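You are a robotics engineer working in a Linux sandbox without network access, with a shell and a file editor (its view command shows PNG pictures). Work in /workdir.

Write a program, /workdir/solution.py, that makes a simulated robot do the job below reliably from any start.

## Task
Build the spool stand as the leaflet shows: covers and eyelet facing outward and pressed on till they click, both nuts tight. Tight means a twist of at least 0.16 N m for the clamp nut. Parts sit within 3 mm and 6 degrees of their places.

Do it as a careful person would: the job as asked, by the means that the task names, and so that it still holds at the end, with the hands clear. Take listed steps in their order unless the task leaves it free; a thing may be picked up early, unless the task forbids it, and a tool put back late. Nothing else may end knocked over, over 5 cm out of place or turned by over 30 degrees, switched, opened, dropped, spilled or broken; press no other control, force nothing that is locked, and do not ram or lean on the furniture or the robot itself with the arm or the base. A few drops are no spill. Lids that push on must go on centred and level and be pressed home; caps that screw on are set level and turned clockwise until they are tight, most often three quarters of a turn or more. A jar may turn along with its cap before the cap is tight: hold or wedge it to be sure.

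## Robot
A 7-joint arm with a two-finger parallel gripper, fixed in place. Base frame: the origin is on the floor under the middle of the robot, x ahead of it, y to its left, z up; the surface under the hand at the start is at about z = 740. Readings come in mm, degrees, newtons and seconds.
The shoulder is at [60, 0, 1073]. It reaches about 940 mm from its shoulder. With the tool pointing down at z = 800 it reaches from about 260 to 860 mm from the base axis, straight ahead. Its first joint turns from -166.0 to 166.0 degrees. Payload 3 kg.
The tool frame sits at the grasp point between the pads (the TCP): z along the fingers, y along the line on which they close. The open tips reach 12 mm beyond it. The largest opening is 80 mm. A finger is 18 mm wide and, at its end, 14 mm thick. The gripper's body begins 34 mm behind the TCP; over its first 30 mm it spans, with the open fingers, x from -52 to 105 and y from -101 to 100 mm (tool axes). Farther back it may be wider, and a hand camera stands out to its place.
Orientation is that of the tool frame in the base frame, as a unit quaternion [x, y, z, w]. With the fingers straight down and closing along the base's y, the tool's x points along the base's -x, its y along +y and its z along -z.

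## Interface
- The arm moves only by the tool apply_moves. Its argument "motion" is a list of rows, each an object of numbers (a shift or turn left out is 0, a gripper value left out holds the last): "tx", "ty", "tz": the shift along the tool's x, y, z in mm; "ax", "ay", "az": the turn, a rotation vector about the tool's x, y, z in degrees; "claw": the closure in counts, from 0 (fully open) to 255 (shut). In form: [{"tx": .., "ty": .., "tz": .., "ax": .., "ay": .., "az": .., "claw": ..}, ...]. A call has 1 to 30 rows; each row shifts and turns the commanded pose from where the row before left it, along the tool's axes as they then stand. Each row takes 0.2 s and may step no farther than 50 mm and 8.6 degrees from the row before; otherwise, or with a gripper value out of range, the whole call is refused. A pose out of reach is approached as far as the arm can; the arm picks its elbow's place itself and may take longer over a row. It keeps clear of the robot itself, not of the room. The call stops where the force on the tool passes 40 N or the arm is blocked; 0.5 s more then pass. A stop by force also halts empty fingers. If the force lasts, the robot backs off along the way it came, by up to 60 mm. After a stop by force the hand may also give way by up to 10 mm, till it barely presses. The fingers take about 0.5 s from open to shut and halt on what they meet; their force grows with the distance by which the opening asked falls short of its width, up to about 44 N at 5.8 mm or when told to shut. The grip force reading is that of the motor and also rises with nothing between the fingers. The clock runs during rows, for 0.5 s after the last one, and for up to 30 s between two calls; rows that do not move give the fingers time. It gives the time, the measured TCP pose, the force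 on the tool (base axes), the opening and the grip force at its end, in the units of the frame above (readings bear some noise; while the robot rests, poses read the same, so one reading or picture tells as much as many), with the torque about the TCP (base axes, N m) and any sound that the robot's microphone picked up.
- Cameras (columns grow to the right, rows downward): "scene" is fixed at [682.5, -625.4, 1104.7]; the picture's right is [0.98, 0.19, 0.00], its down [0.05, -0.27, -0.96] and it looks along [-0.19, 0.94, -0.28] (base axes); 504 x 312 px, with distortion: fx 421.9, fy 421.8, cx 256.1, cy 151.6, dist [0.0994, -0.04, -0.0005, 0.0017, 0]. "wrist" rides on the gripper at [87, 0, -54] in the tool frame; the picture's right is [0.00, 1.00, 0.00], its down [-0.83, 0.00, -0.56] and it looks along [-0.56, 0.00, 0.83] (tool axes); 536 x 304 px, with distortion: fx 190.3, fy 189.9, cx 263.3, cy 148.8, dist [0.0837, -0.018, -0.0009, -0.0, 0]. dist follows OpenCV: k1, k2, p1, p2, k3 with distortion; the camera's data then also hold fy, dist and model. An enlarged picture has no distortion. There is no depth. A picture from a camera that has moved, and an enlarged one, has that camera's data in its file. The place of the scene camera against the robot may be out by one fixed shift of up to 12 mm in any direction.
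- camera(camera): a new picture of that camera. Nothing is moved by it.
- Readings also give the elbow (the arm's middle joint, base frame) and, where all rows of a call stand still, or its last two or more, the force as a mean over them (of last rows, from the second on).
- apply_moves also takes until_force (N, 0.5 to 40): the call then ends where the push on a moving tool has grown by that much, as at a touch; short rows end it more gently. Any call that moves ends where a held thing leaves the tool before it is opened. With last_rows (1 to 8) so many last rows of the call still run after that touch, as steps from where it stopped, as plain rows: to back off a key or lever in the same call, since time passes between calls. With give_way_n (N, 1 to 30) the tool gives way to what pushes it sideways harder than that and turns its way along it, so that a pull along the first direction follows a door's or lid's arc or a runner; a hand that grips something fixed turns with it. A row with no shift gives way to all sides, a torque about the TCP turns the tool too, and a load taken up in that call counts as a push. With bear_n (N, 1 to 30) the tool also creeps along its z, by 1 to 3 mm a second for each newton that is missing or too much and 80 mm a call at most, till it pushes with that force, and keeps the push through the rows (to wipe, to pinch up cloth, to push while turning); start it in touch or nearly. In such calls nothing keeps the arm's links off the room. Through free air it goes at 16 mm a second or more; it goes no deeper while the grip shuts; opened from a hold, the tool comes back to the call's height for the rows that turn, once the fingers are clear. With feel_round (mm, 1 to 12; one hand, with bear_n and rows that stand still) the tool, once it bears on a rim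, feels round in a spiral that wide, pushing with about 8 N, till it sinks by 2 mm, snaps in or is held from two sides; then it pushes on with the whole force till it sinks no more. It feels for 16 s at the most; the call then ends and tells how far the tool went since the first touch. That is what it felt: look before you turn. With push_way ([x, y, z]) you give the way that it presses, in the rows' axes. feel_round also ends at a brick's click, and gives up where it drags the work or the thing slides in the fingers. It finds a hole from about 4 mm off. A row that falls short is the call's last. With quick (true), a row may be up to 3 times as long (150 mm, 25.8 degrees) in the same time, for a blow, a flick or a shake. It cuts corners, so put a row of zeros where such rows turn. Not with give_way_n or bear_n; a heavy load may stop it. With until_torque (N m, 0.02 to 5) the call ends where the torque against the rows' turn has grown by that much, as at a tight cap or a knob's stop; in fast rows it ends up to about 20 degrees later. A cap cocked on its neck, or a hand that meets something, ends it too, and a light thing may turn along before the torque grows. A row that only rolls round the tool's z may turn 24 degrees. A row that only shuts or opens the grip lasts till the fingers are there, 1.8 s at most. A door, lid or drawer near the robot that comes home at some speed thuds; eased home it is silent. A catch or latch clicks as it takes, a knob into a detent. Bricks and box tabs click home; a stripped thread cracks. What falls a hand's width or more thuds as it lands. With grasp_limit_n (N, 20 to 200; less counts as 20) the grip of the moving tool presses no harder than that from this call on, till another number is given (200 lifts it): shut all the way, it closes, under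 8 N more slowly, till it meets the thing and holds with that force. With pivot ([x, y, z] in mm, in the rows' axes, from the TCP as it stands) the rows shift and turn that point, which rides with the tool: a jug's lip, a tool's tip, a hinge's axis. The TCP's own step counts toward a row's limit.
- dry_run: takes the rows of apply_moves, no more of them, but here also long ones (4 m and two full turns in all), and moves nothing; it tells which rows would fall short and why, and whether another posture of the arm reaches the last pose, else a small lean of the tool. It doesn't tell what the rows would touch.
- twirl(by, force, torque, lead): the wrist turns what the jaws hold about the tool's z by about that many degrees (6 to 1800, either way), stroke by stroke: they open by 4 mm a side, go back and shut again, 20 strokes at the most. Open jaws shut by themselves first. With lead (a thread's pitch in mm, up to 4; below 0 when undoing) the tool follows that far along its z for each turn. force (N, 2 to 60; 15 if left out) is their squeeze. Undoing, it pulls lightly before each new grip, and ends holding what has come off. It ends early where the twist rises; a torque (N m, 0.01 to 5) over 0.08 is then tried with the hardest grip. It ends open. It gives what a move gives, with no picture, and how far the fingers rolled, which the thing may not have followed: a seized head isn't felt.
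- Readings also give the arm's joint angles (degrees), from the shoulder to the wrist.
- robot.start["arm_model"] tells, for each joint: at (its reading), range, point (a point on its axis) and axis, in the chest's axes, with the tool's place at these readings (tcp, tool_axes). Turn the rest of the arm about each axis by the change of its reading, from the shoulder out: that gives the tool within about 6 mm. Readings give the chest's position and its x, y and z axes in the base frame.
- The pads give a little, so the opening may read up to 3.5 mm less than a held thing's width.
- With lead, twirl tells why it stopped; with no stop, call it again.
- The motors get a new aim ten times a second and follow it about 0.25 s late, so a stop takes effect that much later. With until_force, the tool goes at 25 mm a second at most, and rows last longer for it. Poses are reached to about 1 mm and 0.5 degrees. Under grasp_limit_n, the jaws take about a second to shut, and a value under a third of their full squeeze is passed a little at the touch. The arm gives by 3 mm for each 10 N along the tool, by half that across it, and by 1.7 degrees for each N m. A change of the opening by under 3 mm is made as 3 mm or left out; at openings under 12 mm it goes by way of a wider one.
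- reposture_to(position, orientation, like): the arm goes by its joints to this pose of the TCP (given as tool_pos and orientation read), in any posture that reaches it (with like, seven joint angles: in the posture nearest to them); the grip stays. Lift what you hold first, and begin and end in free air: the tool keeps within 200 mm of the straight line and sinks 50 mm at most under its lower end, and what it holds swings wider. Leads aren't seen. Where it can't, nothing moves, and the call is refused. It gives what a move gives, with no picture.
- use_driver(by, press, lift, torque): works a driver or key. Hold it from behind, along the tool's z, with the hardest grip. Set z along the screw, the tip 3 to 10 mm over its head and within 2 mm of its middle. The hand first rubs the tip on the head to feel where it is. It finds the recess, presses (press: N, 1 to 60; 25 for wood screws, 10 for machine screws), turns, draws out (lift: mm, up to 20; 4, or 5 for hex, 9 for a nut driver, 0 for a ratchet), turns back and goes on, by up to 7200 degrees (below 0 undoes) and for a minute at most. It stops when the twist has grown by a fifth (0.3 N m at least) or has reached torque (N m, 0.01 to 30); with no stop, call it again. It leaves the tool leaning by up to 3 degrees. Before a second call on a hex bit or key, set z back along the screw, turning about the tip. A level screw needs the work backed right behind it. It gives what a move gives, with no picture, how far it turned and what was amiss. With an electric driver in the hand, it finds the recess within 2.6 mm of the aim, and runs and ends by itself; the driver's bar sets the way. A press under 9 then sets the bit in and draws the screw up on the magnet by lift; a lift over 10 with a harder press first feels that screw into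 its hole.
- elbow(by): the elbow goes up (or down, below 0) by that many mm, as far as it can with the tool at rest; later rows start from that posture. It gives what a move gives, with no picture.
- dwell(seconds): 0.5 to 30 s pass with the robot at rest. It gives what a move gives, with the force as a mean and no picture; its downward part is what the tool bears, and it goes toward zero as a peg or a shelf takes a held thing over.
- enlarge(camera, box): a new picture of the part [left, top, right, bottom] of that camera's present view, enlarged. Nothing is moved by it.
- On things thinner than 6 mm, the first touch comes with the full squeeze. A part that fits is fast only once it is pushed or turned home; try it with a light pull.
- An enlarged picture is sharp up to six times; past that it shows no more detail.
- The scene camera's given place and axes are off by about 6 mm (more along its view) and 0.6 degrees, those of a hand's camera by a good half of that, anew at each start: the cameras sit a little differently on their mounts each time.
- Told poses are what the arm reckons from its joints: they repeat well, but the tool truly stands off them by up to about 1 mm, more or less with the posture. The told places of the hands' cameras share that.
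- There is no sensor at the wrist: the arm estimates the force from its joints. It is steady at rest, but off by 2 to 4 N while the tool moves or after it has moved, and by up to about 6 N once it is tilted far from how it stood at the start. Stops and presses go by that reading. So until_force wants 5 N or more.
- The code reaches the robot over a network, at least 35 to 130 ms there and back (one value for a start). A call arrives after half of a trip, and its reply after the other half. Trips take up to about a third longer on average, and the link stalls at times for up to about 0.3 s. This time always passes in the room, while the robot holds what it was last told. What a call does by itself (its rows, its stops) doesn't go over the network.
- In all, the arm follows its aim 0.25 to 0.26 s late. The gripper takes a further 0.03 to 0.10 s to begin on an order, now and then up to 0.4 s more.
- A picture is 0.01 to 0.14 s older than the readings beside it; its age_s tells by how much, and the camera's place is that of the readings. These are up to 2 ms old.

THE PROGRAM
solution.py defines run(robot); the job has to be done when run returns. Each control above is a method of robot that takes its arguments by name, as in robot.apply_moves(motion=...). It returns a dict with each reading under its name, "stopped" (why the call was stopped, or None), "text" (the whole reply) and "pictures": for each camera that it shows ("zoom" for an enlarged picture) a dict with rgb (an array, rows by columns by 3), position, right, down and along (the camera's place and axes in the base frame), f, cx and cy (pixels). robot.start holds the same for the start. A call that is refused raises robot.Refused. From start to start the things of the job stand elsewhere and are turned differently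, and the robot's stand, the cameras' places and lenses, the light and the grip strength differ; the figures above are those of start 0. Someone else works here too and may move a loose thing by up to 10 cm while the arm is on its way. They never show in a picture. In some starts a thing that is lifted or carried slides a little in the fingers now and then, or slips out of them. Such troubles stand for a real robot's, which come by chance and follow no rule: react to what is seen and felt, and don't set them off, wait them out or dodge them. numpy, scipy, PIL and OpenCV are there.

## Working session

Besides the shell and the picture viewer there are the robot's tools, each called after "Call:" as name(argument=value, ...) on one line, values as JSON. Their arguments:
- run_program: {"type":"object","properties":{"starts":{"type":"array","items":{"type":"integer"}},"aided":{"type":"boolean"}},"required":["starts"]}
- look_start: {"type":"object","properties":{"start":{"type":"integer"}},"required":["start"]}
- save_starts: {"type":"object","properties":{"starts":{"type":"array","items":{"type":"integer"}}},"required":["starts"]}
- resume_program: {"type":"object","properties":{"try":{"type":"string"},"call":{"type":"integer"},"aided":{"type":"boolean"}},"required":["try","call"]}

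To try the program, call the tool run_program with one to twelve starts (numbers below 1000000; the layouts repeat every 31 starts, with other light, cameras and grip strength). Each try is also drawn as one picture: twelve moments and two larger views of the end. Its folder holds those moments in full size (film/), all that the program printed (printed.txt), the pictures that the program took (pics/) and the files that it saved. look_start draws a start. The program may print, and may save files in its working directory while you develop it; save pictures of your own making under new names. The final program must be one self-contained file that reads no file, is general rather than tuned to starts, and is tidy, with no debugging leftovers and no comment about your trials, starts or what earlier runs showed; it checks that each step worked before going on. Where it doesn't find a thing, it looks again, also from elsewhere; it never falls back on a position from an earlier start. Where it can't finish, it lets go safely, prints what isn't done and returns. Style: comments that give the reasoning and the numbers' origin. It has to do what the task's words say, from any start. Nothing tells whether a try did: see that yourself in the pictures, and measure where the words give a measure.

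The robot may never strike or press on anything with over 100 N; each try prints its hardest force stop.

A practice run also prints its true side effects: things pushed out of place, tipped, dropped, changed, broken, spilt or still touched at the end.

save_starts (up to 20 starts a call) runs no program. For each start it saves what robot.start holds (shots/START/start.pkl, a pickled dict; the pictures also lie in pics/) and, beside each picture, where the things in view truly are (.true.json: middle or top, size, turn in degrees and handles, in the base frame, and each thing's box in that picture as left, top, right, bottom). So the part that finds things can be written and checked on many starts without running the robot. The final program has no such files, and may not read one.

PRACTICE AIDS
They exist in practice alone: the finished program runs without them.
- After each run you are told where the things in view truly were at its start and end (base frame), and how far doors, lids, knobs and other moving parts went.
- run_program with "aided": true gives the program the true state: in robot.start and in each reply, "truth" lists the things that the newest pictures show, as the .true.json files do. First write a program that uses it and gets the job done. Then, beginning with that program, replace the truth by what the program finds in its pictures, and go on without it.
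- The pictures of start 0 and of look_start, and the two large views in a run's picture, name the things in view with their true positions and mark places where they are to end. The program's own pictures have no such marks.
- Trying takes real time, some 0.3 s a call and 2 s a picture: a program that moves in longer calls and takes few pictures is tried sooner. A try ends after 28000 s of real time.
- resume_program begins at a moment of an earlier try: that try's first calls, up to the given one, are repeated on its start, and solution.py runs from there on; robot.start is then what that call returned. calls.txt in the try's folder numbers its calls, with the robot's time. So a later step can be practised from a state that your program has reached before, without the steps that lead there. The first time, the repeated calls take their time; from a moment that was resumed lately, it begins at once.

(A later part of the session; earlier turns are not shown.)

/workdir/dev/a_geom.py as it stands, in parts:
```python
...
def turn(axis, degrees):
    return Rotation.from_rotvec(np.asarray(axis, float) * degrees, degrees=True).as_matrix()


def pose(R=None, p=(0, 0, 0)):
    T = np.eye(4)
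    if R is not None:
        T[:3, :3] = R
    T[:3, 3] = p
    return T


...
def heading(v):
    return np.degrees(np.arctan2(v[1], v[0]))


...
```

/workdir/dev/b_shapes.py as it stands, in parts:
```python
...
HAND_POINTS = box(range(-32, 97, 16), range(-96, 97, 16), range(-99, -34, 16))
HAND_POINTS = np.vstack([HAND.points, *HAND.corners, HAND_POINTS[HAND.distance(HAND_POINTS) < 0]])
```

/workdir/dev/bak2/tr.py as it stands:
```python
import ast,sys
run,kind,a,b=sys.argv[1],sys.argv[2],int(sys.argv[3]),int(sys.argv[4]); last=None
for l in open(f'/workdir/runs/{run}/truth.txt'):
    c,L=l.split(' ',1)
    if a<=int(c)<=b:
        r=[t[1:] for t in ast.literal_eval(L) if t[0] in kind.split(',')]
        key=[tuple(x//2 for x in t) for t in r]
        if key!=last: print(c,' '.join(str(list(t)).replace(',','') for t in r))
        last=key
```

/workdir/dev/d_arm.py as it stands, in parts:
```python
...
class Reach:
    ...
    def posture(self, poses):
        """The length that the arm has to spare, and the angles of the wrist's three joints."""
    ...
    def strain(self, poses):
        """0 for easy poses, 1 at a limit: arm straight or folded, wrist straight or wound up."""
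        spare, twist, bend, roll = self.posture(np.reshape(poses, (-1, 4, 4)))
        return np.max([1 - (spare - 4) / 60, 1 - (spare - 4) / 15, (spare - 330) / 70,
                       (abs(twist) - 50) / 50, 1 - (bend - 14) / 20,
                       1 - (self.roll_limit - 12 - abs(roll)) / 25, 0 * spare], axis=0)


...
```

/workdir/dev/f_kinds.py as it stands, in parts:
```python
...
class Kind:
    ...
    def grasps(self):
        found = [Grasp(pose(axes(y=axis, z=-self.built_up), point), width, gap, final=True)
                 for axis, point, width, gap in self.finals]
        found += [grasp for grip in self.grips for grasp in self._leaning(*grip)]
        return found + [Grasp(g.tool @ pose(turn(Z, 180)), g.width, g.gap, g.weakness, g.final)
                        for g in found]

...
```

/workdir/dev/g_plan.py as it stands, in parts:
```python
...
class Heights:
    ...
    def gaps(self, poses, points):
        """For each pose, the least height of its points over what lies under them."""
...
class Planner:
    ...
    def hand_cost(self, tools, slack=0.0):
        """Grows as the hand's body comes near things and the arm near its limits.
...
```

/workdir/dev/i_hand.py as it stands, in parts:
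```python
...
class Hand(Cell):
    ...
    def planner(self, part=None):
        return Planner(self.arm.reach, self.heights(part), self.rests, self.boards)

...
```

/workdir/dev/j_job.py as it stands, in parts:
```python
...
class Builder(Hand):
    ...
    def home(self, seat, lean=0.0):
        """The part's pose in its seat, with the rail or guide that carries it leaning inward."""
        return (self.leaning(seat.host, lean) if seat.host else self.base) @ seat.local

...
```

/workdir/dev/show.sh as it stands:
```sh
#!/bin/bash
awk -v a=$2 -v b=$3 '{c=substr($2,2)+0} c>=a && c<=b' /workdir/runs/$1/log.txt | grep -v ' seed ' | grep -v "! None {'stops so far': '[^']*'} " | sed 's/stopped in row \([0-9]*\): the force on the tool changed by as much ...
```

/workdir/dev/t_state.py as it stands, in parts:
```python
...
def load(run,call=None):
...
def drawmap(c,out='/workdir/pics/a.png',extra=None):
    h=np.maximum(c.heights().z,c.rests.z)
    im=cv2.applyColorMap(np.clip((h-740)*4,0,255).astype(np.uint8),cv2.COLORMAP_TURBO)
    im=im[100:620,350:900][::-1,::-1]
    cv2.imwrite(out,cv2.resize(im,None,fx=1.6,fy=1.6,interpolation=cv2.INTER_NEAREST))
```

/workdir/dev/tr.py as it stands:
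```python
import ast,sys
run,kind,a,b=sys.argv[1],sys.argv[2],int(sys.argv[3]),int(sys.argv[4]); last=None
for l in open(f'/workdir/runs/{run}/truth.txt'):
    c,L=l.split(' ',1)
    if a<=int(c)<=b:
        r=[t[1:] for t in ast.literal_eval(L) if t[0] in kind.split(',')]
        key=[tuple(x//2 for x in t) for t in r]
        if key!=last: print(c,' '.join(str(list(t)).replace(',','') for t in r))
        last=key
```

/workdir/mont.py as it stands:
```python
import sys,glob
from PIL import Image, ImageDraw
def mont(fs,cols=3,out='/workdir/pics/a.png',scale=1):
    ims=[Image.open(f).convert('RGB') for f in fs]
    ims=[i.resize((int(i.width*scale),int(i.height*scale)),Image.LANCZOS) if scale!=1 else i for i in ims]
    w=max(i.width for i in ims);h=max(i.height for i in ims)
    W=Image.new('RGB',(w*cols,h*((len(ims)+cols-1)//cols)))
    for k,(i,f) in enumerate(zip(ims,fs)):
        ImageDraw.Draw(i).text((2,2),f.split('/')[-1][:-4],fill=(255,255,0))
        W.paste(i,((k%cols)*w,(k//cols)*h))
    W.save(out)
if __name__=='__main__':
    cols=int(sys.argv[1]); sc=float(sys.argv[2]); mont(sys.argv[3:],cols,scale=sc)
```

View /workdir/pics/a.png

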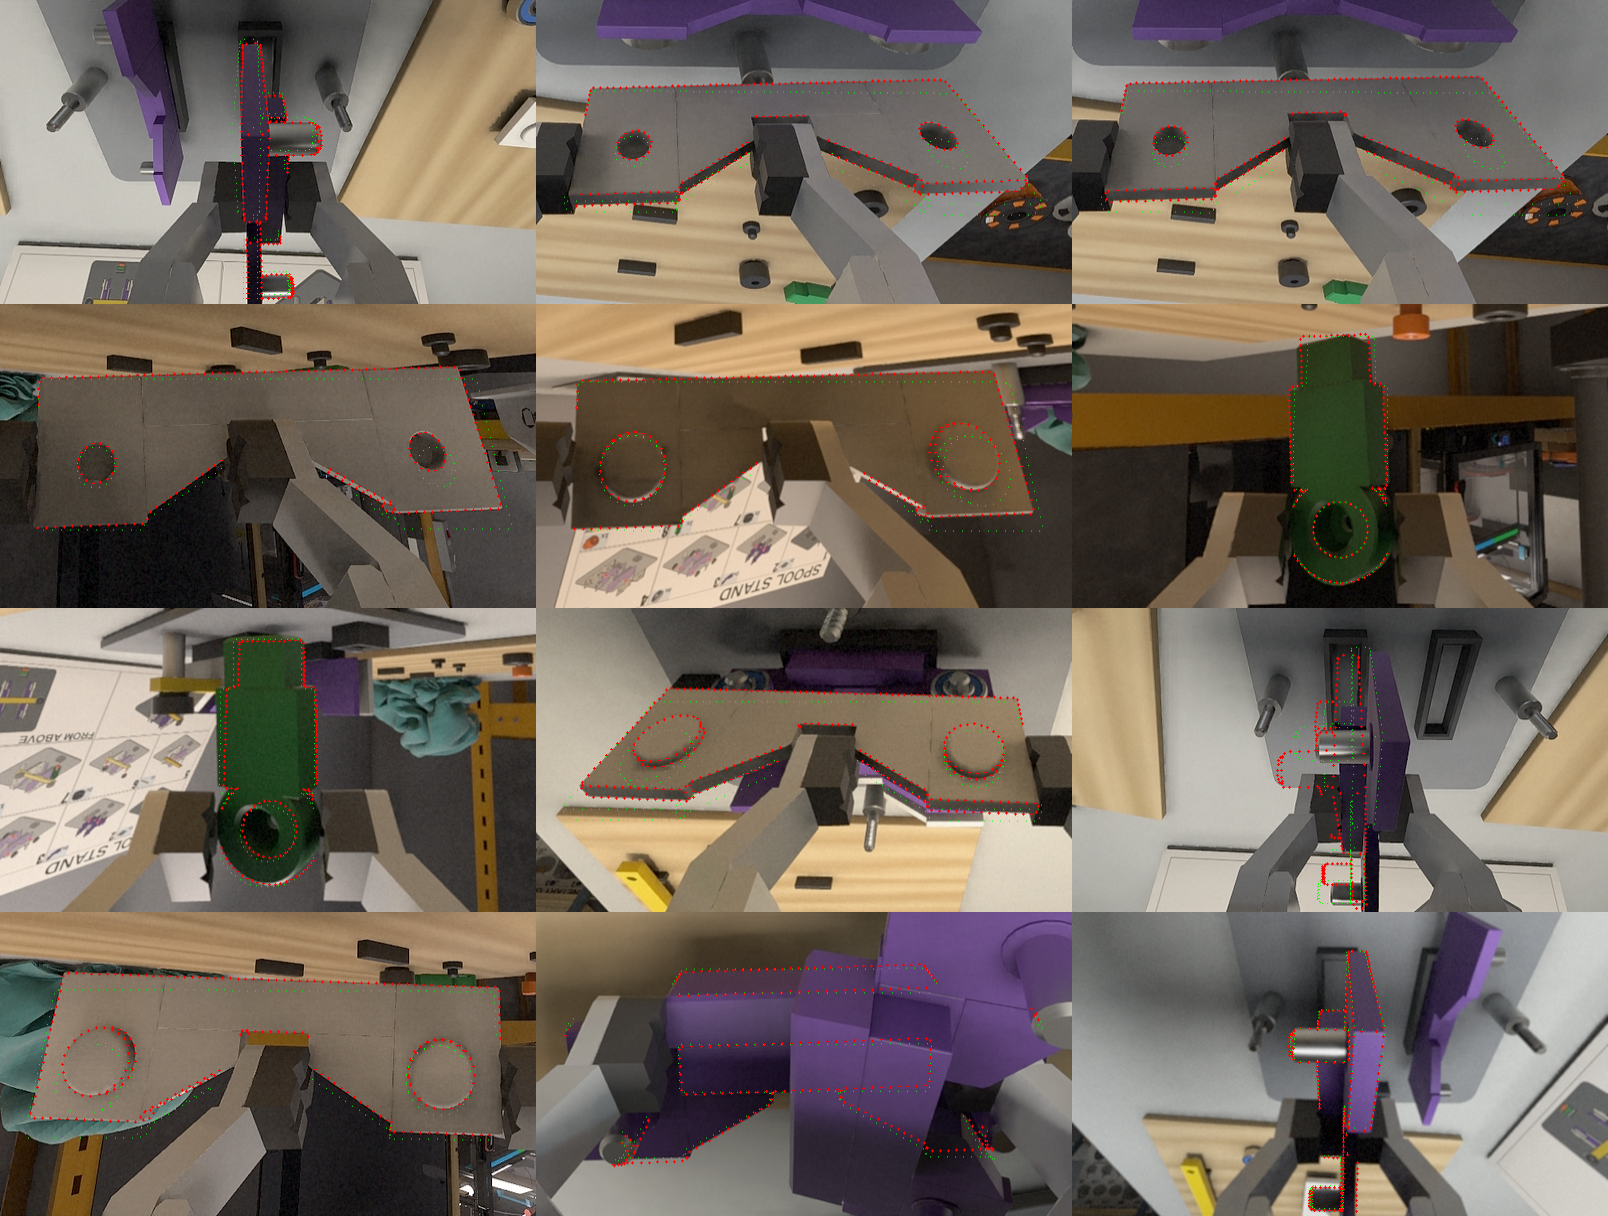

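```bash
cd /workdir/dev; ./show.sh 033_start5 1100 1262 170 | grep -v "^#[0-9]* \(base\|host\|confirm\)"; python3 tr.py 033_start5 guide 1100 1262
```

```text
#1101 STEP 11 guide 3828
#1101 plan guide 5.9 w 23.8 tcp [0 46 15.5] z [0 -0.45 -0.89] cam -0.45 to ([364 526 748] [0 1 0])
#1104 locate guide 5 0.88 [-1.4 0.1 -0.1] [250.9 482.6 753] [0 0 1]
#1110 grip -0.7 33.4 [-0.54 0.48 -0.06] [0.3 0 0.1] [-1.9 0.7 -3.1] [13.1 42.7 41 139.2 -17.8 0.1 -61]
#1114 inspect 0.35 0.84 3.1 [([-0.3 -0.1 -0.4] [0 -1 0]) ([-0.3 0 4.2] [0 8.8 0])]
#1124 put [-0.26 0.41 -2.19] [0.2 0.4 -0.1] [22.9 57 29.5 87 21.5 72.8 47]
#1127 plan guide 0.5 w 23.8 tcp [0 48 5] z [0 -1 0] cam -0.0 to None
#1130 locate guide 5 0.28 [2.2 4.7 0] [370.9 530.2 776.2] [0 1 0]
#1131 locate guide 22 0.35 [-6.4 8.7 0.7] [362.3 534.2 776.9] [-0.04 0.99 0.12]
#1139 plan guide 5.3 w 23.8 tcp [0 48.5 15] z [0 -0.63 -0.78] cam 0.61 to ([393 513 748] [0 1 0])
#1142 locate guide 5 0.51 [-0.8 -1.2 1.3] [350.3 536.2 759.4] [0.04 -0.11 0.99]
#1148 grip 0.3 33.5 [-0.47 0.18 -0.16] [0 0 -0.1] [-1.7 -2 0.8] [53.4 44 21.4 108.5 -80.1 60.5 -34]
#1152 inspect 0.33 0.5 0.8 [([0.1 -0.3 0] [0.1 -0.2 -0.1]) ([1.9 -0.3 -2.7] [0.1 9.3 -0.1])]
#1152 spot no longer suits
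#1152 plan guide inf w 23.8 tcp [0.3 47.4 -4.7] z [0 -0.5 0.87] cam -0.78 to ([268 518 758] [0 0 -1])
#1154 inspect 0.36 0.43 2.1 [([0.1 0 0.2] [0 0 -0.1]) ([-2.1 -0.2 3.7] [0.5 -26.6 -0.2])]
#1161 put [0.8 0.1 4.92] [0 -0.2 -0.1] [54.2 40.4 26.3 113.3 -61.4 55.2 -33.3]
#1164 plan guide 4.8 w 23.8 tcp [0 49 -5] z [0 -0.67 0.74] cam 0.67 to ([390 524 748] [0 1 0])
#1167 locate guide 5 0.95 [0.3 0.2 0.1] [243.1 528.8 753] [0 0 1]
#1167 plan guide 4.7 w 23.8 tcp [0 48.5 15] z [0 -0.71 -0.71] cam 0.71 to ([393 513 748] [0 1 0])
#1169 locate guide 5 0.94 [0 -0.1 0] [243.1 528.7 753] [0 0 1]
#1175 grip -0.6 33.0 [-0.09 -0.06 -0.09] [-0.2 0 0.1] [-3 -0.4 1.5] [63 42.6 22.3 111.7 -71.5 65.7 -28.7]
#1179 inspect 0.96 0.97 0.1 [([-0.4 0.3 -0.5] [0.1 -0.8 0]) ([-0.3 0.3 -0.6] [0.2 -1.6 0])]
#1187 put [0.1 0.66 0.67] [0.3 0.1 -0.2] [10 67.2 50 82.9 -12.2 75 -122]
#1190 plan guide 0.5 w 23.8 tcp [0 48 5] z [0 -1 0] cam -0.0 to None
#1193 locate guide 5 0.19 [5 -0.5 0] [403.1 512.8 776.2] [0 1 0]
#1194 locate guide 22 0.3 [-16.9 -5.4 0.4] [381.2 507.9 776.5] [0 1 0.08]
#1202 plan guide 5.7 w 23.8 tcp [0 48.5 15] z [0 -0.63 -0.78] cam 0.63 to ([393 513 748] [0 1 0])
#1205 locate guide 5 0.94 [-0.6 -0.9 0] [365.4 509.9 753] [0 0 1]
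#1209 SETBACK FORCE row 2
#1218 STEP 11 guide 4161
#1218 plan guide 5.8 w 23.8 tcp [0 49 15] z [0 -0.67 -0.74] cam 0.67 to ([393 513 748] [0 1 0])
#1221 locate guide 5 0.95 [0.6 0 0] [366 509.9 753] [0 0 1]
#1225 SETBACK FORCE row 2
#1234 STEP 11 guide 4201
#1234 plan guide 6.0 w 23.8 tcp [0 48.5 15] z [0 -0.71 -0.71] cam 0.71 to ([393 513 748] [0 1 0])
#1237 locate guide 5 0.93 [1.2 0.8 0] [367.2 510.7 753] [0 0 1]
#1241 SETBACK FORCE row 2
#1250 STEP 11 guide 4240
#1250 plan guide 6.3 w 23.8 tcp [0 47.5 16.5] z [0 -0.67 -0.74] cam 0.67 to ([393 513 748] [0 1 0])
#1253 locate guide 5 0.94 [2.5 1.3 0] [369.7 512 753] [0 0 1]
#1259 grip -0.9 32.9 [0.23 0.94 0.07] [-0.2 0.3 -0.2] [-1.7 -1.4 1] [52.3 39.4 15.9 115.3 -85.1 48.7 -39.2]
1100 [251 482 753 -147 0]
1114 [368 525 803 78 90]
1130 [351 537 758 78 28]
1152 [397 513 805 119 95]
1154 [242 530 777 80 35]
1167 [243 529 753 74 0]
1179 [398 513 804 88 91]
1193 [365 510 753 85 0]
1213 [366 510 753 86 0]
1229 [368 511 753 86 0]
1245 [370 512 753 86 0]
```

```bash
cd /workdir/dev; ./show.sh 033_start9 1470 1600 170 | grep -v "^#[0-9]* \(base\|host\|confirm\)" | head -60; python3 tr.py 033_start9 guide 1470 1700 | head -20; echo; ./show.sh 033_start12 1325 1400 170 | head -24;  python3 tr.py 033_start12 guide 1325 1700 | head
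```

```text
#1471 plan guide 8.0 w 23.8 tcp [0 46 15.5] z [0 -0.59 -0.81] cam 0.59 to ([636 125 748] [0 1 0])
#1474 locate guide 5 0.97 [-0.4 0 0] [514.2 443.7 753.1] [0 0 1]
#1480 grip -0.7 37.4 [0.24 1.08 -0.07] [-0.1 0.1 0] [0.4 -0.1 -1.1] [42.8 68 11 55 -21.2 93.1 -13.4]
#1483 ! stopped in row 7: the held thing left the tool; the commanded pose is now the measured one [-0.5 0.5 -0.8]
#1483 SETBACK stopped in row 7: the held thing left the tool; the commanded pose is now the measured one
#1484 STEP 11 guide 4344
#1492 plan guide 2.3 w 23.8 tcp [0 48 5] z [0 -1 0] cam -0.1 to None
#1495 locate guide 5 0.23 [-0.6 1.4 0.2] [454.2 365.9 777] [-0.1 0.99 0.03]
#1496 locate guide 22 0.16 [-18.3 16.2 -0.6] [436.4 380.8 776.2] [0 1 0]
#1504 plan guide 5.0 w 23.8 tcp [0 48.5 15] z [0 -0.63 -0.78] cam 0.58 to ([636 125 748] [0 1 0])
#1507 locate guide 5 0.54 [-0.9 -0.5 1.2] [463.3 368.4 756.3] [0 0.12 0.99]
#1513 grip 0.4 36.7 [0.14 0.02 0.36] [0.3 0.1 0.1] [1.1 -0.2 -0.7] [33.5 46 16.8 97.2 -29 70.8 -11]
#1517 inspect 0.38 0.65 1.2 [([0.2 0.1 0.1] [-0.1 0.3 0.2]) ([2.6 -0.1 -2.6] [0 13.9 0])]
#1517 spot no longer suits
#1517 plan guide 8.2 w 23.8 tcp [-0.1 46.5 15.7] z [0 -0.43 -0.9] cam -0.78 to ([311 469 748] [0 0 1])
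#1519 inspect 0.49 0.54 0.2 [([0 -0.2 0] [0.1 -0.6 -0.2]) ([-0.7 -0.2 1] [0.2 -2.6 -0.1])]
#1521 SETBACK FORCE row 2
#1528 STEP 11 guide 4478
#1528 plan guide 8.3 w 23.8 tcp [-0.2 46.6 15.6] z [0 -0.44 -0.9] cam 0.24 to ([311 469 748] [0 0 1])
#1530 inspect 0.45 0.47 0.5 [([0.1 -0.3 0] [0 -0.4 -0.1]) ([-0.6 -0.1 1.6] [0.1 -3.1 -0.1])]
#1532 SETBACK FORCE row 2
#1539 STEP 11 guide 4537
#1539 plan guide 8.4 w 23.8 tcp [-0.4 46.8 15.4] z [0 -0.44 -0.9] cam 0.24 to ([311 469 748] [0 0 1])
#1540 SETBACK the guide has slipped
#1540 STEP 11 guide 4576
#1563 plan guide 1.3 w 23.8 tcp [0 48 5] z [0 -1 0] cam -0.11 to None
#1566 locate guide 5 0.22 [4.8 0.8 0] [480.3 400.4 776.6] [0 0.99 0.11]
#1567 locate guide 22 0.2 [2.6 -21.9 0.1] [478.1 377.8 776.7] [-0.02 0.99 -0.12]
#1575 plan guide 1.6 w 23.8 tcp [0 48 5] z [0 -1 0] cam -0.12 to None
#1578 locate guide 5 0.16 [5.9 -1.1 -0.4] [482.2 398.3 776.2] [0 1 0]
#1579 locate guide 22 0.16 [6.9 -0.4 0.3] [483.3 399 776.9] [-0.09 1 0.03]
#1587 plan guide 1.5 w 23.8 tcp [0 48 5] z [0 -1 0] cam -0.12 to None
#1590 locate guide 5 0.21 [4.4 0.2 0] [481 399.7 776.6] [0 0.99 0.12]
#1591 locate guide 22 0.25 [1.9 -21.2 -0.4] [478.5 378.3 776.2] [0 1 0]
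#1599 plan guide 1.4 w 23.8 tcp [0 48 5] z [0 -1 0] cam -0.12 to None
1470 [514 444 753 -21 0]
1487 [464 368 758 -12 29]
1517 [637 118 803 37 84]
1519 [285 484 780 64 31]
1524 [274 497 916 -14 32]
1530 [287 485 780 60 29]
1535 [273 498 906 52 89]
1558 [468 402 759 -2 90]

#1327 put [0.1 0.1 0.16] [-0.1 -0.1 -0.2] [35.3 48.3 21 97.7 -47.2 41.1 -72]
#1330 plan guide 5.0 w 21.8 tcp [0 34 15.5] z [0 -0.54 -0.84] cam -0.54 to ([310 573 748] [0 1 0])
#1333 locate guide 5 0.9 [0.5 -0.3 0.1] [472.7 523.9 753] [0 0 1]
#1339 grip -0.7 33.8 [-0.41 0.37 0.14] [0 0.3 0.3] [2.7 -2.1 0.7] [11.4 65.9 43.7 83 -12.9 58.2 -110.6]
#1342 ! stopped in row 18: the held thing left the tool; the commanded pose is now the measured one {'stops so far': '1 the hardest at 40 N'} [2.0 -2.1 0.5]
#1342 SETBACK stopped in row 18: the held thing left the tool; the commanded pose is now the measured one
#1343 STEP 11 guide 4583
#1351 plan guide 1.3 w 23.8 tcp [0 48 5] z [0 -1 0] cam -0.17 to None
#1354 locate guide 5 0.15 [-1.3 -0.2 0] [316.3 558.2 776.6] [0.01 0.99 0.14]
#1355 locate guide 22 0.16 [13.7 -16.9 -0.5] [331.4 541.4 776.2] [0 1 0]
#1363 plan guide 1.5 w 23.8 tcp [0 48 5] z [0 -1 0] cam -0.11 to None
#1366 locate guide 5 0.18 [2.4 1.6 -0.2] [315.5 559.1 776.6] [0.01 0.99 0.12]
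#1367 locate guide 22 0.15 [16.2 -16 -0.6] [329.2 541.5 776.2] [0 1 0]
#1375 plan guide 1.6 w 23.8 tcp [0 48 5] z [0 -1 0] cam -0.11 to None
#1378 locate guide 5 0.14 [2.5 1.3 -0.7] [315.4 558.8 776.2] [0 1 0]
#1379 locate guide 22 0.15 [15.7 -16.4 -0.7] [328.6 541.1 776.2] [0 1 0]
#1387 plan guide 1.6 w 23.8 tcp [0 48 5] z [0 -1 0] cam -0.11 to None
#1390 locate guide 5 0.19 [2.7 1.1 -0.2] [315.6 558.6 776.6] [0.01 0.99 0.12]
#1391 locate guide 22 0.16 [15.8 -16.3 -0.7] [328.7 541.2 776.2] [0 1 0]
#1399 plan guide 1.5 w 23.8 tcp [0 48 5] z [0 -1 0] cam -0.1 to None
1333 [472 525 753 -111 0]
1346 [328 571 759 -147 90]
```

```bash
cd /workdir/dev; awk '{c=substr($2,2)+0} c>=1114 && c<=1126 || c>=1179 && c<=1190' ../runs/033_start5/trace.txt; R=../runs/033_start5; python3 ../mont.py 3 0.62 $R/ov1114_inspect.jpg $R/ov1130_locate.jpg $R/ov1142_locate.jpg $R/ov1179_inspect.jpg $R/ov1193_locate.jpg $R/ov1205_locate.jpg; for r in ../runs/033_*; do echo $r $(grep -A3 "plan guide.* to None" $r/log.txt | grep "locate guide 5" | awk '{print $6}'); done
```

```text
1870 #1118    . 5.3 [0.  0.2 0. ] 0.1 [-0.6  0.   0. ]
1871 #1119    . 4.5 [0.  0.3 0. ] -0.2 [-0.2  0.3  0. ]
1873 #1120    . 3.3 [-0.2  0.5  0. ] 0.2 [0.7 0.5 0. ]
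1874 #1121    . 2.8 [-0.5 -1.   0. ] 0.0 [-0.5  1.   0. ]
1876 #1122    . 1.8 [ 0.2 -0.2  0. ] 0.0 [0.6 1.  0. ]
1877 #1123    . 1.7 [ 0.1 -0.1  0. ] 2.7 [0.3 0.8 0. ]
2006 #1183    . 5.3 [-0.5  0.3  0. ] -0.2 [-0.1  0.2  0. ]
2007 #1184    . 4.6 [-0.6 -0.   0. ] -0.9 [ 0.5 -0.1  0. ]
2009 #1185    . 4.6 [-0.6  0.1  0. ] 1.0 [ 1.2 -0.7  0. ]
2010 #1186    . 4.6 [-0.4 -0.5  0. ] 3.3 [1.4 0.5 0. ]
../runs/033_start10 0.93
../runs/033_start12 0.15 0.18 0.14 0.19 0.18 0.18 0.2 0.16 0.2 0.17 0.17 0.15 0.17 0.2 0.2 0.16 0.19 0.21 0.18 0.2 0.16 0.19 0.19 0.2 0.22 0.18 0.17 0.16 0.18 0.18 0.23 0.18 0.19 0.2 0.17 0.18 0.18 0.18 0.18 0.16 0.19 0.15 0.17 0.2 0.2 0.18 0.2 0.18 0.2 0.17 0.16 0.19 0.2 0.2 0.18 0.2 0.18 0.22 0.18 0.15 0.2 0.2 0.2 0.17 0.2 0.18 0.15 0.16 0.16 0.18 0.17 0.16 0.17 0.19 0.2 0.19 0.16 0.13 0.15 0.16 0.2 0.19 0.18 0.14 0.19 0.19 0.18 0.17 0.16 0.22 0.19 0.18 0.19 0.19 0.19 0.18 0.21 0.2 0.19 0.15 0.19
../runs/033_start13 0.86
../runs/033_start14 0.92
../runs/033_start16 0.85
../runs/033_start19
../runs/033_start2
../runs/033_start4 0.94
../runs/033_start5 0.28 0.19 0.95
../runs/033_start7 0.95
../runs/033_start8 0.94
../runs/033_start9 0.23 0.22 0.16 0.21 0.19 0.2 0.2 0.19 0.24 0.24 0.24 0.16 0.18 0.19 0.2 0.22 0.22 0.23 0.32 0.75 0.48 0.19 0.18 0.2 0.17 0.22 0.17 0.39 0.74 0.47 0.18 0.18 0.22 0.2 0.24 0.23 0.37 0.78
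```

View /workdir/pics/a.png

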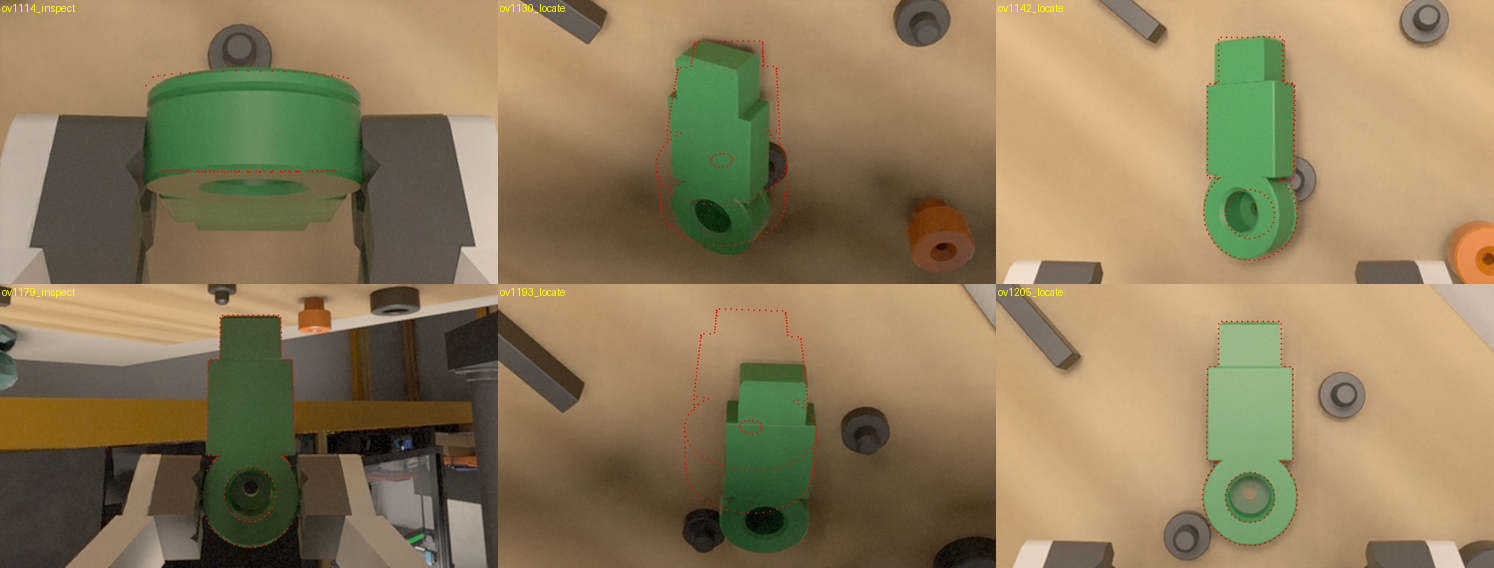

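```bash
cd /workdir/dev; for s in 4 5 7 8 10 13 14 16; do echo "== $s"; awk '/STEP 12/{f=1} f' ../runs/033_start$s/log.txt | grep -v "so far" | grep "before\|left\|eased\|squeeze 0\|SETBACK\|host\|confirm" | cut -d' ' -f2- | cut -c1-75 | tr '\n' '|' | sed 's/|#[0-9]* /|/g' | cut -c1-1500; echo; done
```

```text
== 4
#1457 host 0.81 [0.03 0.03 -0.11] [0 0.1 0]|before [9.76 -0.06 0.09] [-0.14 -0.22 -0.03] [-10.9 35.6 42.3 126.1 -|left 5.42 2.5 lean 0.9 gap 3.9|left -0.43 2.3 lean 3.9 gap 0.6|eased [3.9 0.6] [-2.7 -2.7 4.9]|host 0.9 [0.2 0.17 -0.14] [-0.1 -0.3 0]|squeeze 0 10.1 36.2 [4.8 2.3 0.2] 2|SETBACK the eyelet has fallen off|SETBACK no eyelet in sight|SETBACK no eyelet in sight|SETBACK no eyelet in sight|SETBACK no eyelet in sight|SETBACK no eyelet in sight|SETBACK no eyelet in sight|SETBACK no eyelet in sight|SETBACK no eyelet in sight|SETBACK no eyelet in sight|

== 5
#1354 host 0.8 [0.1 0.01 -0.29] [-0.2 -0.3 0]|before [9.57 0.29 0] [-0.33 0.39 0.36] [6.7 29.2 26 127.4 -25.9 30.9 |left -0.58 3.2 lean 7.0 gap 2.3|eased [2.9 1.9] [0.4 0.5 0.3]|host 0.84 [0.17 -0.03 0.4] [0 -0.5 -0.1]|squeeze 0 18.9 33.0 [-2 -2 1] 3|host 0.75 [-0.29 -0.05 -0.11] [-0.5 -0.6 0]|confirm eyelet 0.91 [0 0.2 -0.1] [1.8 0 0]|

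== 7
#1172 host 0.83 [0.08 0.02 -0.11] [-0.1 -0.2 0]|before [10.12 -0.3 0.11] [0.08 0.03 0.18] [18.8 19.7 14.7 141 -14.8 2|left -0.05 0.9 lean 3.8 gap 1.1|eased [3.8 1.1] [-0.7 -1.4 0.3]|host 0.81 [0.43 -0.05 0.27] [-0.1 -0.4 0]|squeeze 0 19.0 29.0 [0.8 -3.3 0.3] 3|host 0.8 [-0.67 0 -0.03] [0.3 -0.6 0]|confirm eyelet 0.92 [-0.1 0.2 -0.1] [1.3 0 0]|

== 8
#1218 host 0.85 [0 0.09 0.14] [1.2 0 -0.1]|before [9.92 -0.15 0.1] [0.08 0.19 0.28] [-16.4 53.9 54.6 110.6 -61.4|left -0.46 2.7 lean -2.2 gap -3.8|eased [3.6 0.5] [2.3 -1.1 3.1]|host 0.96 [-0.03 0.03 -0.53] [-0.4 0.4 0]|squeeze 0 10.0 45.3 [-6.6 -6.2 1.1] 2|SETBACK the eyelet has fallen off|host 0.87 [0.27 0.03 0.57] [1 0.4 -0.1]|before [10.39 -0.04 -0.32] [0.34 0.06 0.02] [-16.6 54.4 54.9 110.4 -6|left 7.52 2.0 lean -1.7 gap 4.4|left 4.49 2.6 lean 6.0 gap 6.6|left -0.72 2.0 lean 6.0 gap 1.9|eased [1.8 0.6] [0.9 -1 0.2]|host 1.0 [-0.32 0 -0.58] [-0.3 0.6 0.1]|squeeze 0 10.0 45.2 [-6.1 -6.1 0.6] 2|SETBACK the eyelet has fallen off|host 0.87 [0.36 0.03 0.57] [1 0.7 0]|before [10.46 -0.14 -0.33] [0.33 0.07 0.09] [-16.7 54.7 55.2 110.2 -6|left -1.14 1.8 lean -2.1 gap -4.4|eased [-2.1 -4.4] [1.9 -0.8 0.3]|host 0.91 [-0.36 0 -0.59] [-0.3 0.4 0.1]|squeeze 0 10.0 45.1 [-4 -4.8 -0.9] 2|SETBACK the eyelet has fallen off|host 0.86 [0.3 0.02 0.77] [0.9 0.4 0.1]|before [10.46 -0.02 -0.09] [-0.06 -0.21 -0.13] [-16.8 55.8 56.1 109.2|left -0.32 1.8 lean 4.6 gap 1.1|eased [4 1.2] [-0.7 -0.3 1.2]|host 0.9 [-0.29 0 -0.9] [-0.3 0.4 0.2]|squeeze 0 10.0 44.4 [-6.2 -4.1 -0.1] 2|SETBACK the eyelet has fallen off|host 0.87 [0.38 0.03 0.82] [1 0.5 0.1]|before [10.44 0.01 0.12] [-0.01 0.3 -0.21] [-18.7 58.1 58.6 109.1 -65|left -0.28 2.1 lean 4.3 gap 1.0|eased [4.2 1.1] [1 -1 -1.1]|host 0.92 [-0.52 -0.02 -0.79] [-0.3 0.3 0.2]|squeeze 0 10.0 45.1 [-5.3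 -4.6 -0.4] 2|SETBACK the eyelet has fallen off|host 

== 10
#1599 host 0.84 [0.04 0.05 0.12] [0.9 0.2 0.2]|before [10.06 0.15 0.17] [-0.2 0.06 0.09] [37.1 31.8 5.4 117.8 -0.4 3|left -0.25 1.5 lean 5.8 gap 2.0|eased [3.9 2.3] [-1.8 0.9 -2.3]|host 0.99 [0.25 0.02 -0.25] [-0.1 0 0.1]|squeeze 0 18.8 39.0 [-2.1 1.7 -1.3] 3|host 0.8 [-0.5 -0.01 0.41] [0.6 0.2 0.2]|confirm eyelet 0.81 [-0.1 0.2 1.9] [-0.4 -0.1 0]|

== 13
#1285 host 0.84 [-0.01 0.03 -0.32] [-0.3 -0.1 0.2]|before [10.16 -0.1 0.2] [-0.23 0.22 -0.13] [22.9 29.5 11.2 122.6 -11.|left -0.31 3.2 lean 5.9 gap 2.0|eased [2.9 1.8] [-1.7 -1.2 -1.3]|host 0.85 [0.28 -0.02 0.25] [0.1 -0.1 0.2]|squeeze 0 18.9 38.0 [-1.1 0.1 0.2] 3|host 0.78 [-0.43 0.02 0.42] [0.9 0 0.2]|confirm eyelet 0.88 [0 0.2 -0.1] [0.8 0.1 0]|

== 14
#1292 host 0.73 [0.06 0.01 -0.42] [-0.2 -0.1 0]|before [10.01 -0.94 0.17] [0.06 0.03 -0.12] [21.8 35.1 20.7 115 -20.3|left 6.21 2.5 lean -1.8 gap 3.3|left 4.23 2.4 lean 6.1 gap 6.5|left -0.59 -0.7 lean 6.9 gap 2.3|eased [4 2.5] [-2.3 0.1 -0.9]|host 0.9 [0.11 0 0.77] [0 -0.2 0]|squeeze 0 18.7 40.3 [-1.2 0.2 -1.5] 3|host 0.73 [-0.38 -0.02 -0.07] [0 -0.3 0.1]|confirm eyelet 0.77 [-0.1 0.1 -0.1] [0.9 0 0]|

== 16
#1206 host 0.88 [0.08 0.06 0] [1.1 -0.3 -0.1]|before [10.4 0.32 -0.36] [0.1 -0.39 0] [1.5 45.2 42 109.9 -47.2 43 -7|left -0.48 2.7 lean 6.9 gap 2.2|eased [3.9 2.9] [-0.6 0.3 0.6]|host 0.95 [-0.47 0 -0.34] [0 -0.3 0]|squeeze 0 18.9 36.6 [-0.6 0.1 -0.2] 3|host 0.86 [0.34 0.02 0.57] [1 -0.5 -0.1]|confirm eyelet 0.91 [0 0.2 -0.2] [0.7 0.2 0]|
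```

```bash
cd /workdir/dev; ./show.sh 033_start19 585 612 170; ./show.sh 033_start19 820 1075 170 | cut -c1-130 | head -70; python3 tr.py 033_start19 nut 0 1100 | cut -c1-100 | head -20
```

```text
#586 gap fit 0.82
#586 left 0.96 5.2 lean 3.5 gap 1.7
#593 gap fit 0.78
#593 eased [6.6 4.4] [-0.5 0 -1]
#600 base 0.4 [-0.34 0.44 -0.06] [0.07 0.07 -0.05] 740.59
#604 base again 0.55 [637 464 740] 45.3666308381272
#604 SETBACK the base wasn't where it had been
#605 STEP 6 cover 2194
#608 base 0.46 [-0.39 0.19 0.47] [-0.09 0.04 -0.05] 740.47
#608 host 0.77 [0.16 -0.16 -0.84] [2.4 0 -0.4]
#611 squeeze 25.5 25.9 0.2 [-0.8 1.4 1.7] 0
#612 squeeze 22.0 21.9 0.0 [-0.8 1.4 1.6] 0
#824 grip -0.9 36.0 [-0.36 -0.64 0.3] [-0.1 0.2 0] [-0.3 0.1 0.5] [35.5 52.6 38.6 101.8 -46.4 43.1 29.1]
#828 inspect 0.99 0.99 0.1 [([0 -0.2 0.2] [0 0.3 0]) ([-0.8 -0.3 0.8] [0 0.2 0])]
#835 put [0.25 -0.14 0.27] [0.2 0 -0.3] [37.1 51.3 36.5 102.4 -44.5 41.4 43.6]
#838 plan nut inf w 23.5 tcp [0 0 16.4] z [0 0 -1] cam -0.0 to ([263 605 748] [0 0 1])
#841 locate nut 5 0.94 [0.1 0 0] [263.6 605.3 754.5] [0 0 1]
#847 grip -0.5 36.6 [0.35 -0.47 -0.3] [0.3 0 0] [0 0.2 0.5] [35.1 52.6 39 102 -46.9 43.2 29.3]
#851 inspect 0.95 0.99 0.2 [([0 -0.4 0.3] [0 0.2 0]) ([-1.7 -0.4 1.5] [0 -0.9 0])]
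#859 put [0.32 -0.72 -0.01] [-0.3 -0.2 -0.2] [37.8 50.9 35.9 102.4 -43.8 41.7 43.1]
#862 plan nut inf w 23.5 tcp [0 0 16.4] z [0 0 -1] cam -0.0 to ([263 605 748] [0 0 1])
#865 locate nut 5 0.95 [-0.3 0.3 0] [263.3 605 754.5] [0 0 1]
#871 grip -0.9 35.9 [-0.55 0.07 -0.2] [0.1 0.4 -0.1] [1.5 0 0.2] [35.7 52.5 38.5 101.6 -46.3 43.5 28.9]
#875 inspect 1.0 0.99 0.1 [([-0.4 -0.3 -0.3] [0 0.3 0]) ([-0.9 -0.3 0.1] [0 0.2 0])]
#884 put [-0.27 0.11 0.09] [0 0.1 0.1] [37.3 51.5 36.5 102 -43.8 42 42.7]
#887 plan nut inf w 23.5 tcp [0 0 16.4] z [0 0 -1] cam -0.0 to ([263 605 748] [0 0 1])
#890 locate nut 5 0.93 [0.1 -0.1 0] [263.1 605.5 754.5] [0 0 1]
#896 grip -0.5 35.9 [0.48 -0.62 0.7] [0.1 0.2 -0.4] [-1.1 0.9 2.2] [35.5 52.5 38.6 101.9 -46.7 43.1 29]
#900 inspect 1.0 1.0 0.0 [([-0.2 -0.2 -0.1] [0 0.2 0]) ([-0.4 -0.2 0.1] [0 0.1 0])]
#907 put [0.16 -0.04 -0.05] [0.2 0.2 -0.2] [36.9 51.5 36.7 102.3 -44.5 41.6 43.2]
#910 plan nut inf w 23.5 tcp [0 0 16.4] z [0 0 -1] cam -0.0 to ([263 605 748] [0 0 1])
#913 locate nut 5 0.89 [-0.2 -0.1 0] [263.3 605.3 754.5] [0 0 1]
#919 grip -0.9 35.9 [-0.06 -0.13 0.4] [-0.1 0.3 0.2] [-0.2 -0.6 0.4] [35.1 52.9 39.1 101.7 -46.9 43.5 29.5]
#923 inspect 0.97 0.99 0.1 [([-0.4 -0.4 -0.4] [0 0.2 0]) ([-1.1 -0.5 0] [-0.1 0.1 0])]
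#931 put [-0.28 -0.16 0.28] [0.3 0.1 -0.4] [37.5 51.2 36.1 102.4 -43.8 41.3 43.2]
#934 plan nut inf w 23.5 tcp [0 0 16.4] z [0 0 -1] cam -0.0 to ([263 605 748] [0 0 1])
#937 locate nut 5 0.94 [0.2 0 0] [263.2 605.3 754.5] [0 0 1]
#943 grip -0.5 36.0 [0.29 0.29 -0.6] [0.3 0 0] [-0.4 0.4 2] [35.5 52.1 38.4 102.4 -46.7 42.2 29.4]
#947 inspect 0.98 0.99 0.0 [([-0.1 -0.2 0.1] [0 0.4 0]) ([-0.4 -0.3 0.2] [-0.1 0.5 0])]
#954 put [-0.39 -0.34 0.41] [-0.3 0 0.1] [37.3 51.1 36.4 102.6 -44.5 41.6 43.3]
#957 plan nut inf w 23.5 tcp [0 0 16.4] z [0 0 -1] cam -0.0 to ([263 605 748] [0 0 1])
#960 locate nut 5 0.9 [-0.4 -0.2 0] [262.5 604.9 754.5] [0 0 1]
#966 grip -0.9 36.3 [-0.06 -0.65 0] [-0.3 0 0] [-0.5 0 0] [35 52.7 39.1 102.2 -47.1 42.9 29.5]
#970 inspect 0.97 0.99 0.1 [([-0.5 -0.3 -0.5] [0 0.2 0]) ([-0.6 -0.3 -0.5] [0 0.4 0])]
#977 put [-0.27 -0.49 0.47] [-0.1 -0.1 0] [37.6 51 36 102.6 -44.1 41.3 43.2]
#980 plan nut inf w 23.5 tcp [0 0 16.4] z [0 0 -1] cam -0.0 to ([263 605 748] [0 0 1])
#983 locate nut 5 0.92 [0 0.1 0] [263 605.1 754.5] [0 0 1]
#989 grip -0.6 36.3 [-0.9 -0.58 0.1] [0 0 -0.4] [0.4 -0.4 1.4] [35.5 52.5 38.5 101.9 -46.6 42.9 28.8]
#993 inspect 0.97 0.98 0.1 [([-0.4 -0.3 -0.4] [0 0.2 0]) ([-1 -0.3 0] [0 0.1 0])]
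#1002 put [0.17 0.14 0.28] [-0.1 -0.2 0.4] [37.4 51.4 36.4 102.2 -44.8 41.7 43.1]
#1005 plan nut inf w 23.5 tcp [0 0 16.4] z [0 0 -1] cam -0.0 to ([263 605 748] [0 0 1])
#1008 locate nut 5 0.95 [-0.3 0 0] [263.1 605.6 754.5] [0 0 1]
#1014 grip -0.9 35.6 [0.17 -0.34 -0.1] [0 0.2 0] [0.1 0.2 0.2] [34.9 53 39.4 101.7 -47.4 43.6 29.4]
#1018 inspect 0.99 0.98 0.1 [([-0.3 -0.3 -0.3] [0 0.2 0]) ([-0.8 -0.3 0.1] [0 0.1 0])]
#1025 put [0.51 0.02 0.06] [0.3 -0.2 -0.2] [37.3 51 36.2 102.7 -44.5 41.1 43.5]
#1028 plan nut inf w 23.5 tcp [0 0 16.4] z [0 0 -1] cam -0.0 to ([263 605 748] [0 0 1])
#1031 locate nut 5 0.94 [-0.4 -0.4 0] [263.4 605.1 754.5] [0 0 1]
#1037 grip -0.6 36.5 [-0.31 -1.06 -0.6] [0 -0.2 -0.1] [-0.9 -2.4 0.1] [35.5 52.5 38.6 101.6 -46.6 43.4 29]
#1041 inspect 0.99 0.99 0.1 [([0.1 -0.4 0.3] [0 0 0]) ([-0.7 -0.5 0.8] [-0.1 -0.3 0])]
#1050 put [0.49 0.24 0.14] [0.1 0 0.1] [37.1 51.4 36.7 102.2 -44.5 41.8 43.1]
#1053 SETBACK no good hold on the nut
#1054 STEP 9 nut 3142
#1054 plan nut inf w 23.5 tcp [0 0.5 17.5] z [0 -0.26 -0.97] cam -0.26 to ([239 532 748] [0 0 1])
#1057 locate nut 5 0.94 [-1.3 0.6 0] [812.6 105.6 754.5] [0 0 1]
#1063 grip -0.5 36.2 [0.18 0.06 0.57] [-0.1 0 0] [0.1 -1 -0.4] [-21.9 67.7 38.8 75.3 -34.8 41.2 -40.7]
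#1067 inspect 0.88 0.9 0.2 [([-0.2 0.1 -0.4] [0 0 0]) ([1.5 0.1 -1.5] [0 0.4 0])]
#1075 put [-0.48 -0.03 0.26] [-0.2 0.2 -0.1] [11.2 66.2 61.1 110 -56.3 59.1 -104.3]
2 [321 575 754 -35 0] [812 104 754 124 0]
142 [348 560 754 -34 0] [812 104 754 124 0]
225 [347 561 754 -34 0] [812 105 754 124 0]
387 [348 561 754 -34 0] [812 105 754 124 0]
804 [263 605 782 -10 0] [812 105 754 124 0]
818 [263 605 754 -9 0] [812 105 754 124 0]
828 [264 605 782 -23 0] [812 105 754 124 0]
841 [264 604 754 -24 0] [812 105 754 124 0]
851 [264 605 783 -39 0] [812 105 754 124 0]
865 [263 604 754 -39 0] [812 105 754 124 0]
875 [264 604 783 -54 0] [812 105 754 124 0]
890 [263 605 754 -54 0] [812 105 754 124 0]
900 [264 604 783 -69 0] [812 105 754 124 0]
913 [264 605 754 -69 0] [812 105 754 124 0]
923 [264 605 783 -84 0] [812 105 754 124 0]
937 [263 605 754 -84 0] [812 105 754 124 0]
947 [264 604 782 -99 0] [812 105 754 124 0]
960 [263 604 754 -99 0] [812 105 754 124 0]
970 [264 605 782 -113 0] [812 105 754 124 0]
983 [263 604 754 -114 0] [812 105 754 124 0]
```

```bash
cd /workdir/dev; cat > t11.py <<'EOF'
from t_state import *
c=load('033_start19',1054)
r=c.arm.reach
print('base',c.base[:3,3],heading(c.base[:,0]),'leaflet',c.leaflet[:3,3],heading(c.leaflet[:,0]))
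print([s.done for s in c.seats])
P=c.planner()
for k in (9,10):
    seat=c.seats[k]; goals=c.home(seat)@np.array([pose(turn(Z,a)) for a in range(0,360,15)])
    g=seat.kind.grasps[0]; tools=goals@g.tool
    print(c.home(seat)[:3,3]); print(r.strain(tools)); print(r.posture(tools)[0]); print(P.wide.gaps(tools,HAND_POINTS)); print(P.hand_cost(tools))
drawmap(c)
EOF
python3 t11.py; python3 ../mont.py 2 0.9 ../pics/a.png ../runs/033_start19/film/09*.png
```

```text
base [637.69 464.52 740.15] 45.29972102901993 leaflet [741.09 583.5  740.  ] -51.7961090778665
[True, True, True, True, True, True, True, True, True, False, False, False, False]
[685.51 512.82 782.49]
[1.55 1.55 1.55 1.55 1.55 1.55 1.55 1.55 1.55 1.55 1.55 1.55 1.55 1.55 1.55 1.55 1.55 1.55 1.55 1.55 1.76 1.88 1.55 1.55]
[-4.32 -4.32 -4.32 -4.32 -4.32 -4.32 -4.32 -4.32 -4.32 -4.32 -4.32 -4.32 -4.32 -4.32 -4.32 -4.32 -4.32 -4.32 -4.32 -4.32 -4.32 -4.32 -4.32 -4.32]
[39.7  35.71 35.69 35.95 35.69 35.95 36.5  36.54 36.26 36.55 36.24 36.24 39.7  35.71 35.69 35.95 35.69 35.95 36.5  36.54 36.26 36.55 36.24 36.24]
[inf inf inf inf inf inf inf inf inf inf inf inf inf inf inf inf inf inf inf inf inf inf inf inf]
[589.85 416.15 782.4 ]
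[0.03 0.   0.   0.   0.   0.   0.   0.   0.   0.   0.   0.   0.   0.   0.   0.   0.   0.01 0.61 1.21 1.81 1.83 1.23 0.63]
[130.07 130.07 130.07 130.07 130.07 130.07 130.07 130.07 130.07 130.07 130.07 130.07 130.07 130.07 130.07 130.07 130.07 130.07 130.07 130.07 130.07 130.07 130.07 130.07]
[39.7  36.24 36.24 36.51 36.24 36.51 39.7  36.17 35.98 36.17 35.7  35.7  39.7  36.24 36.24 36.51 36.24 36.51 39.7  36.17 35.98 36.17 35.7  35.7 ]
[0.   0.   0.   0.   0.   0.   0.   0.   0.   0.   0.   0.   0.   0.   0.   0.   0.   0.   1.11  inf  inf  inf  inf 1.2 ]
```

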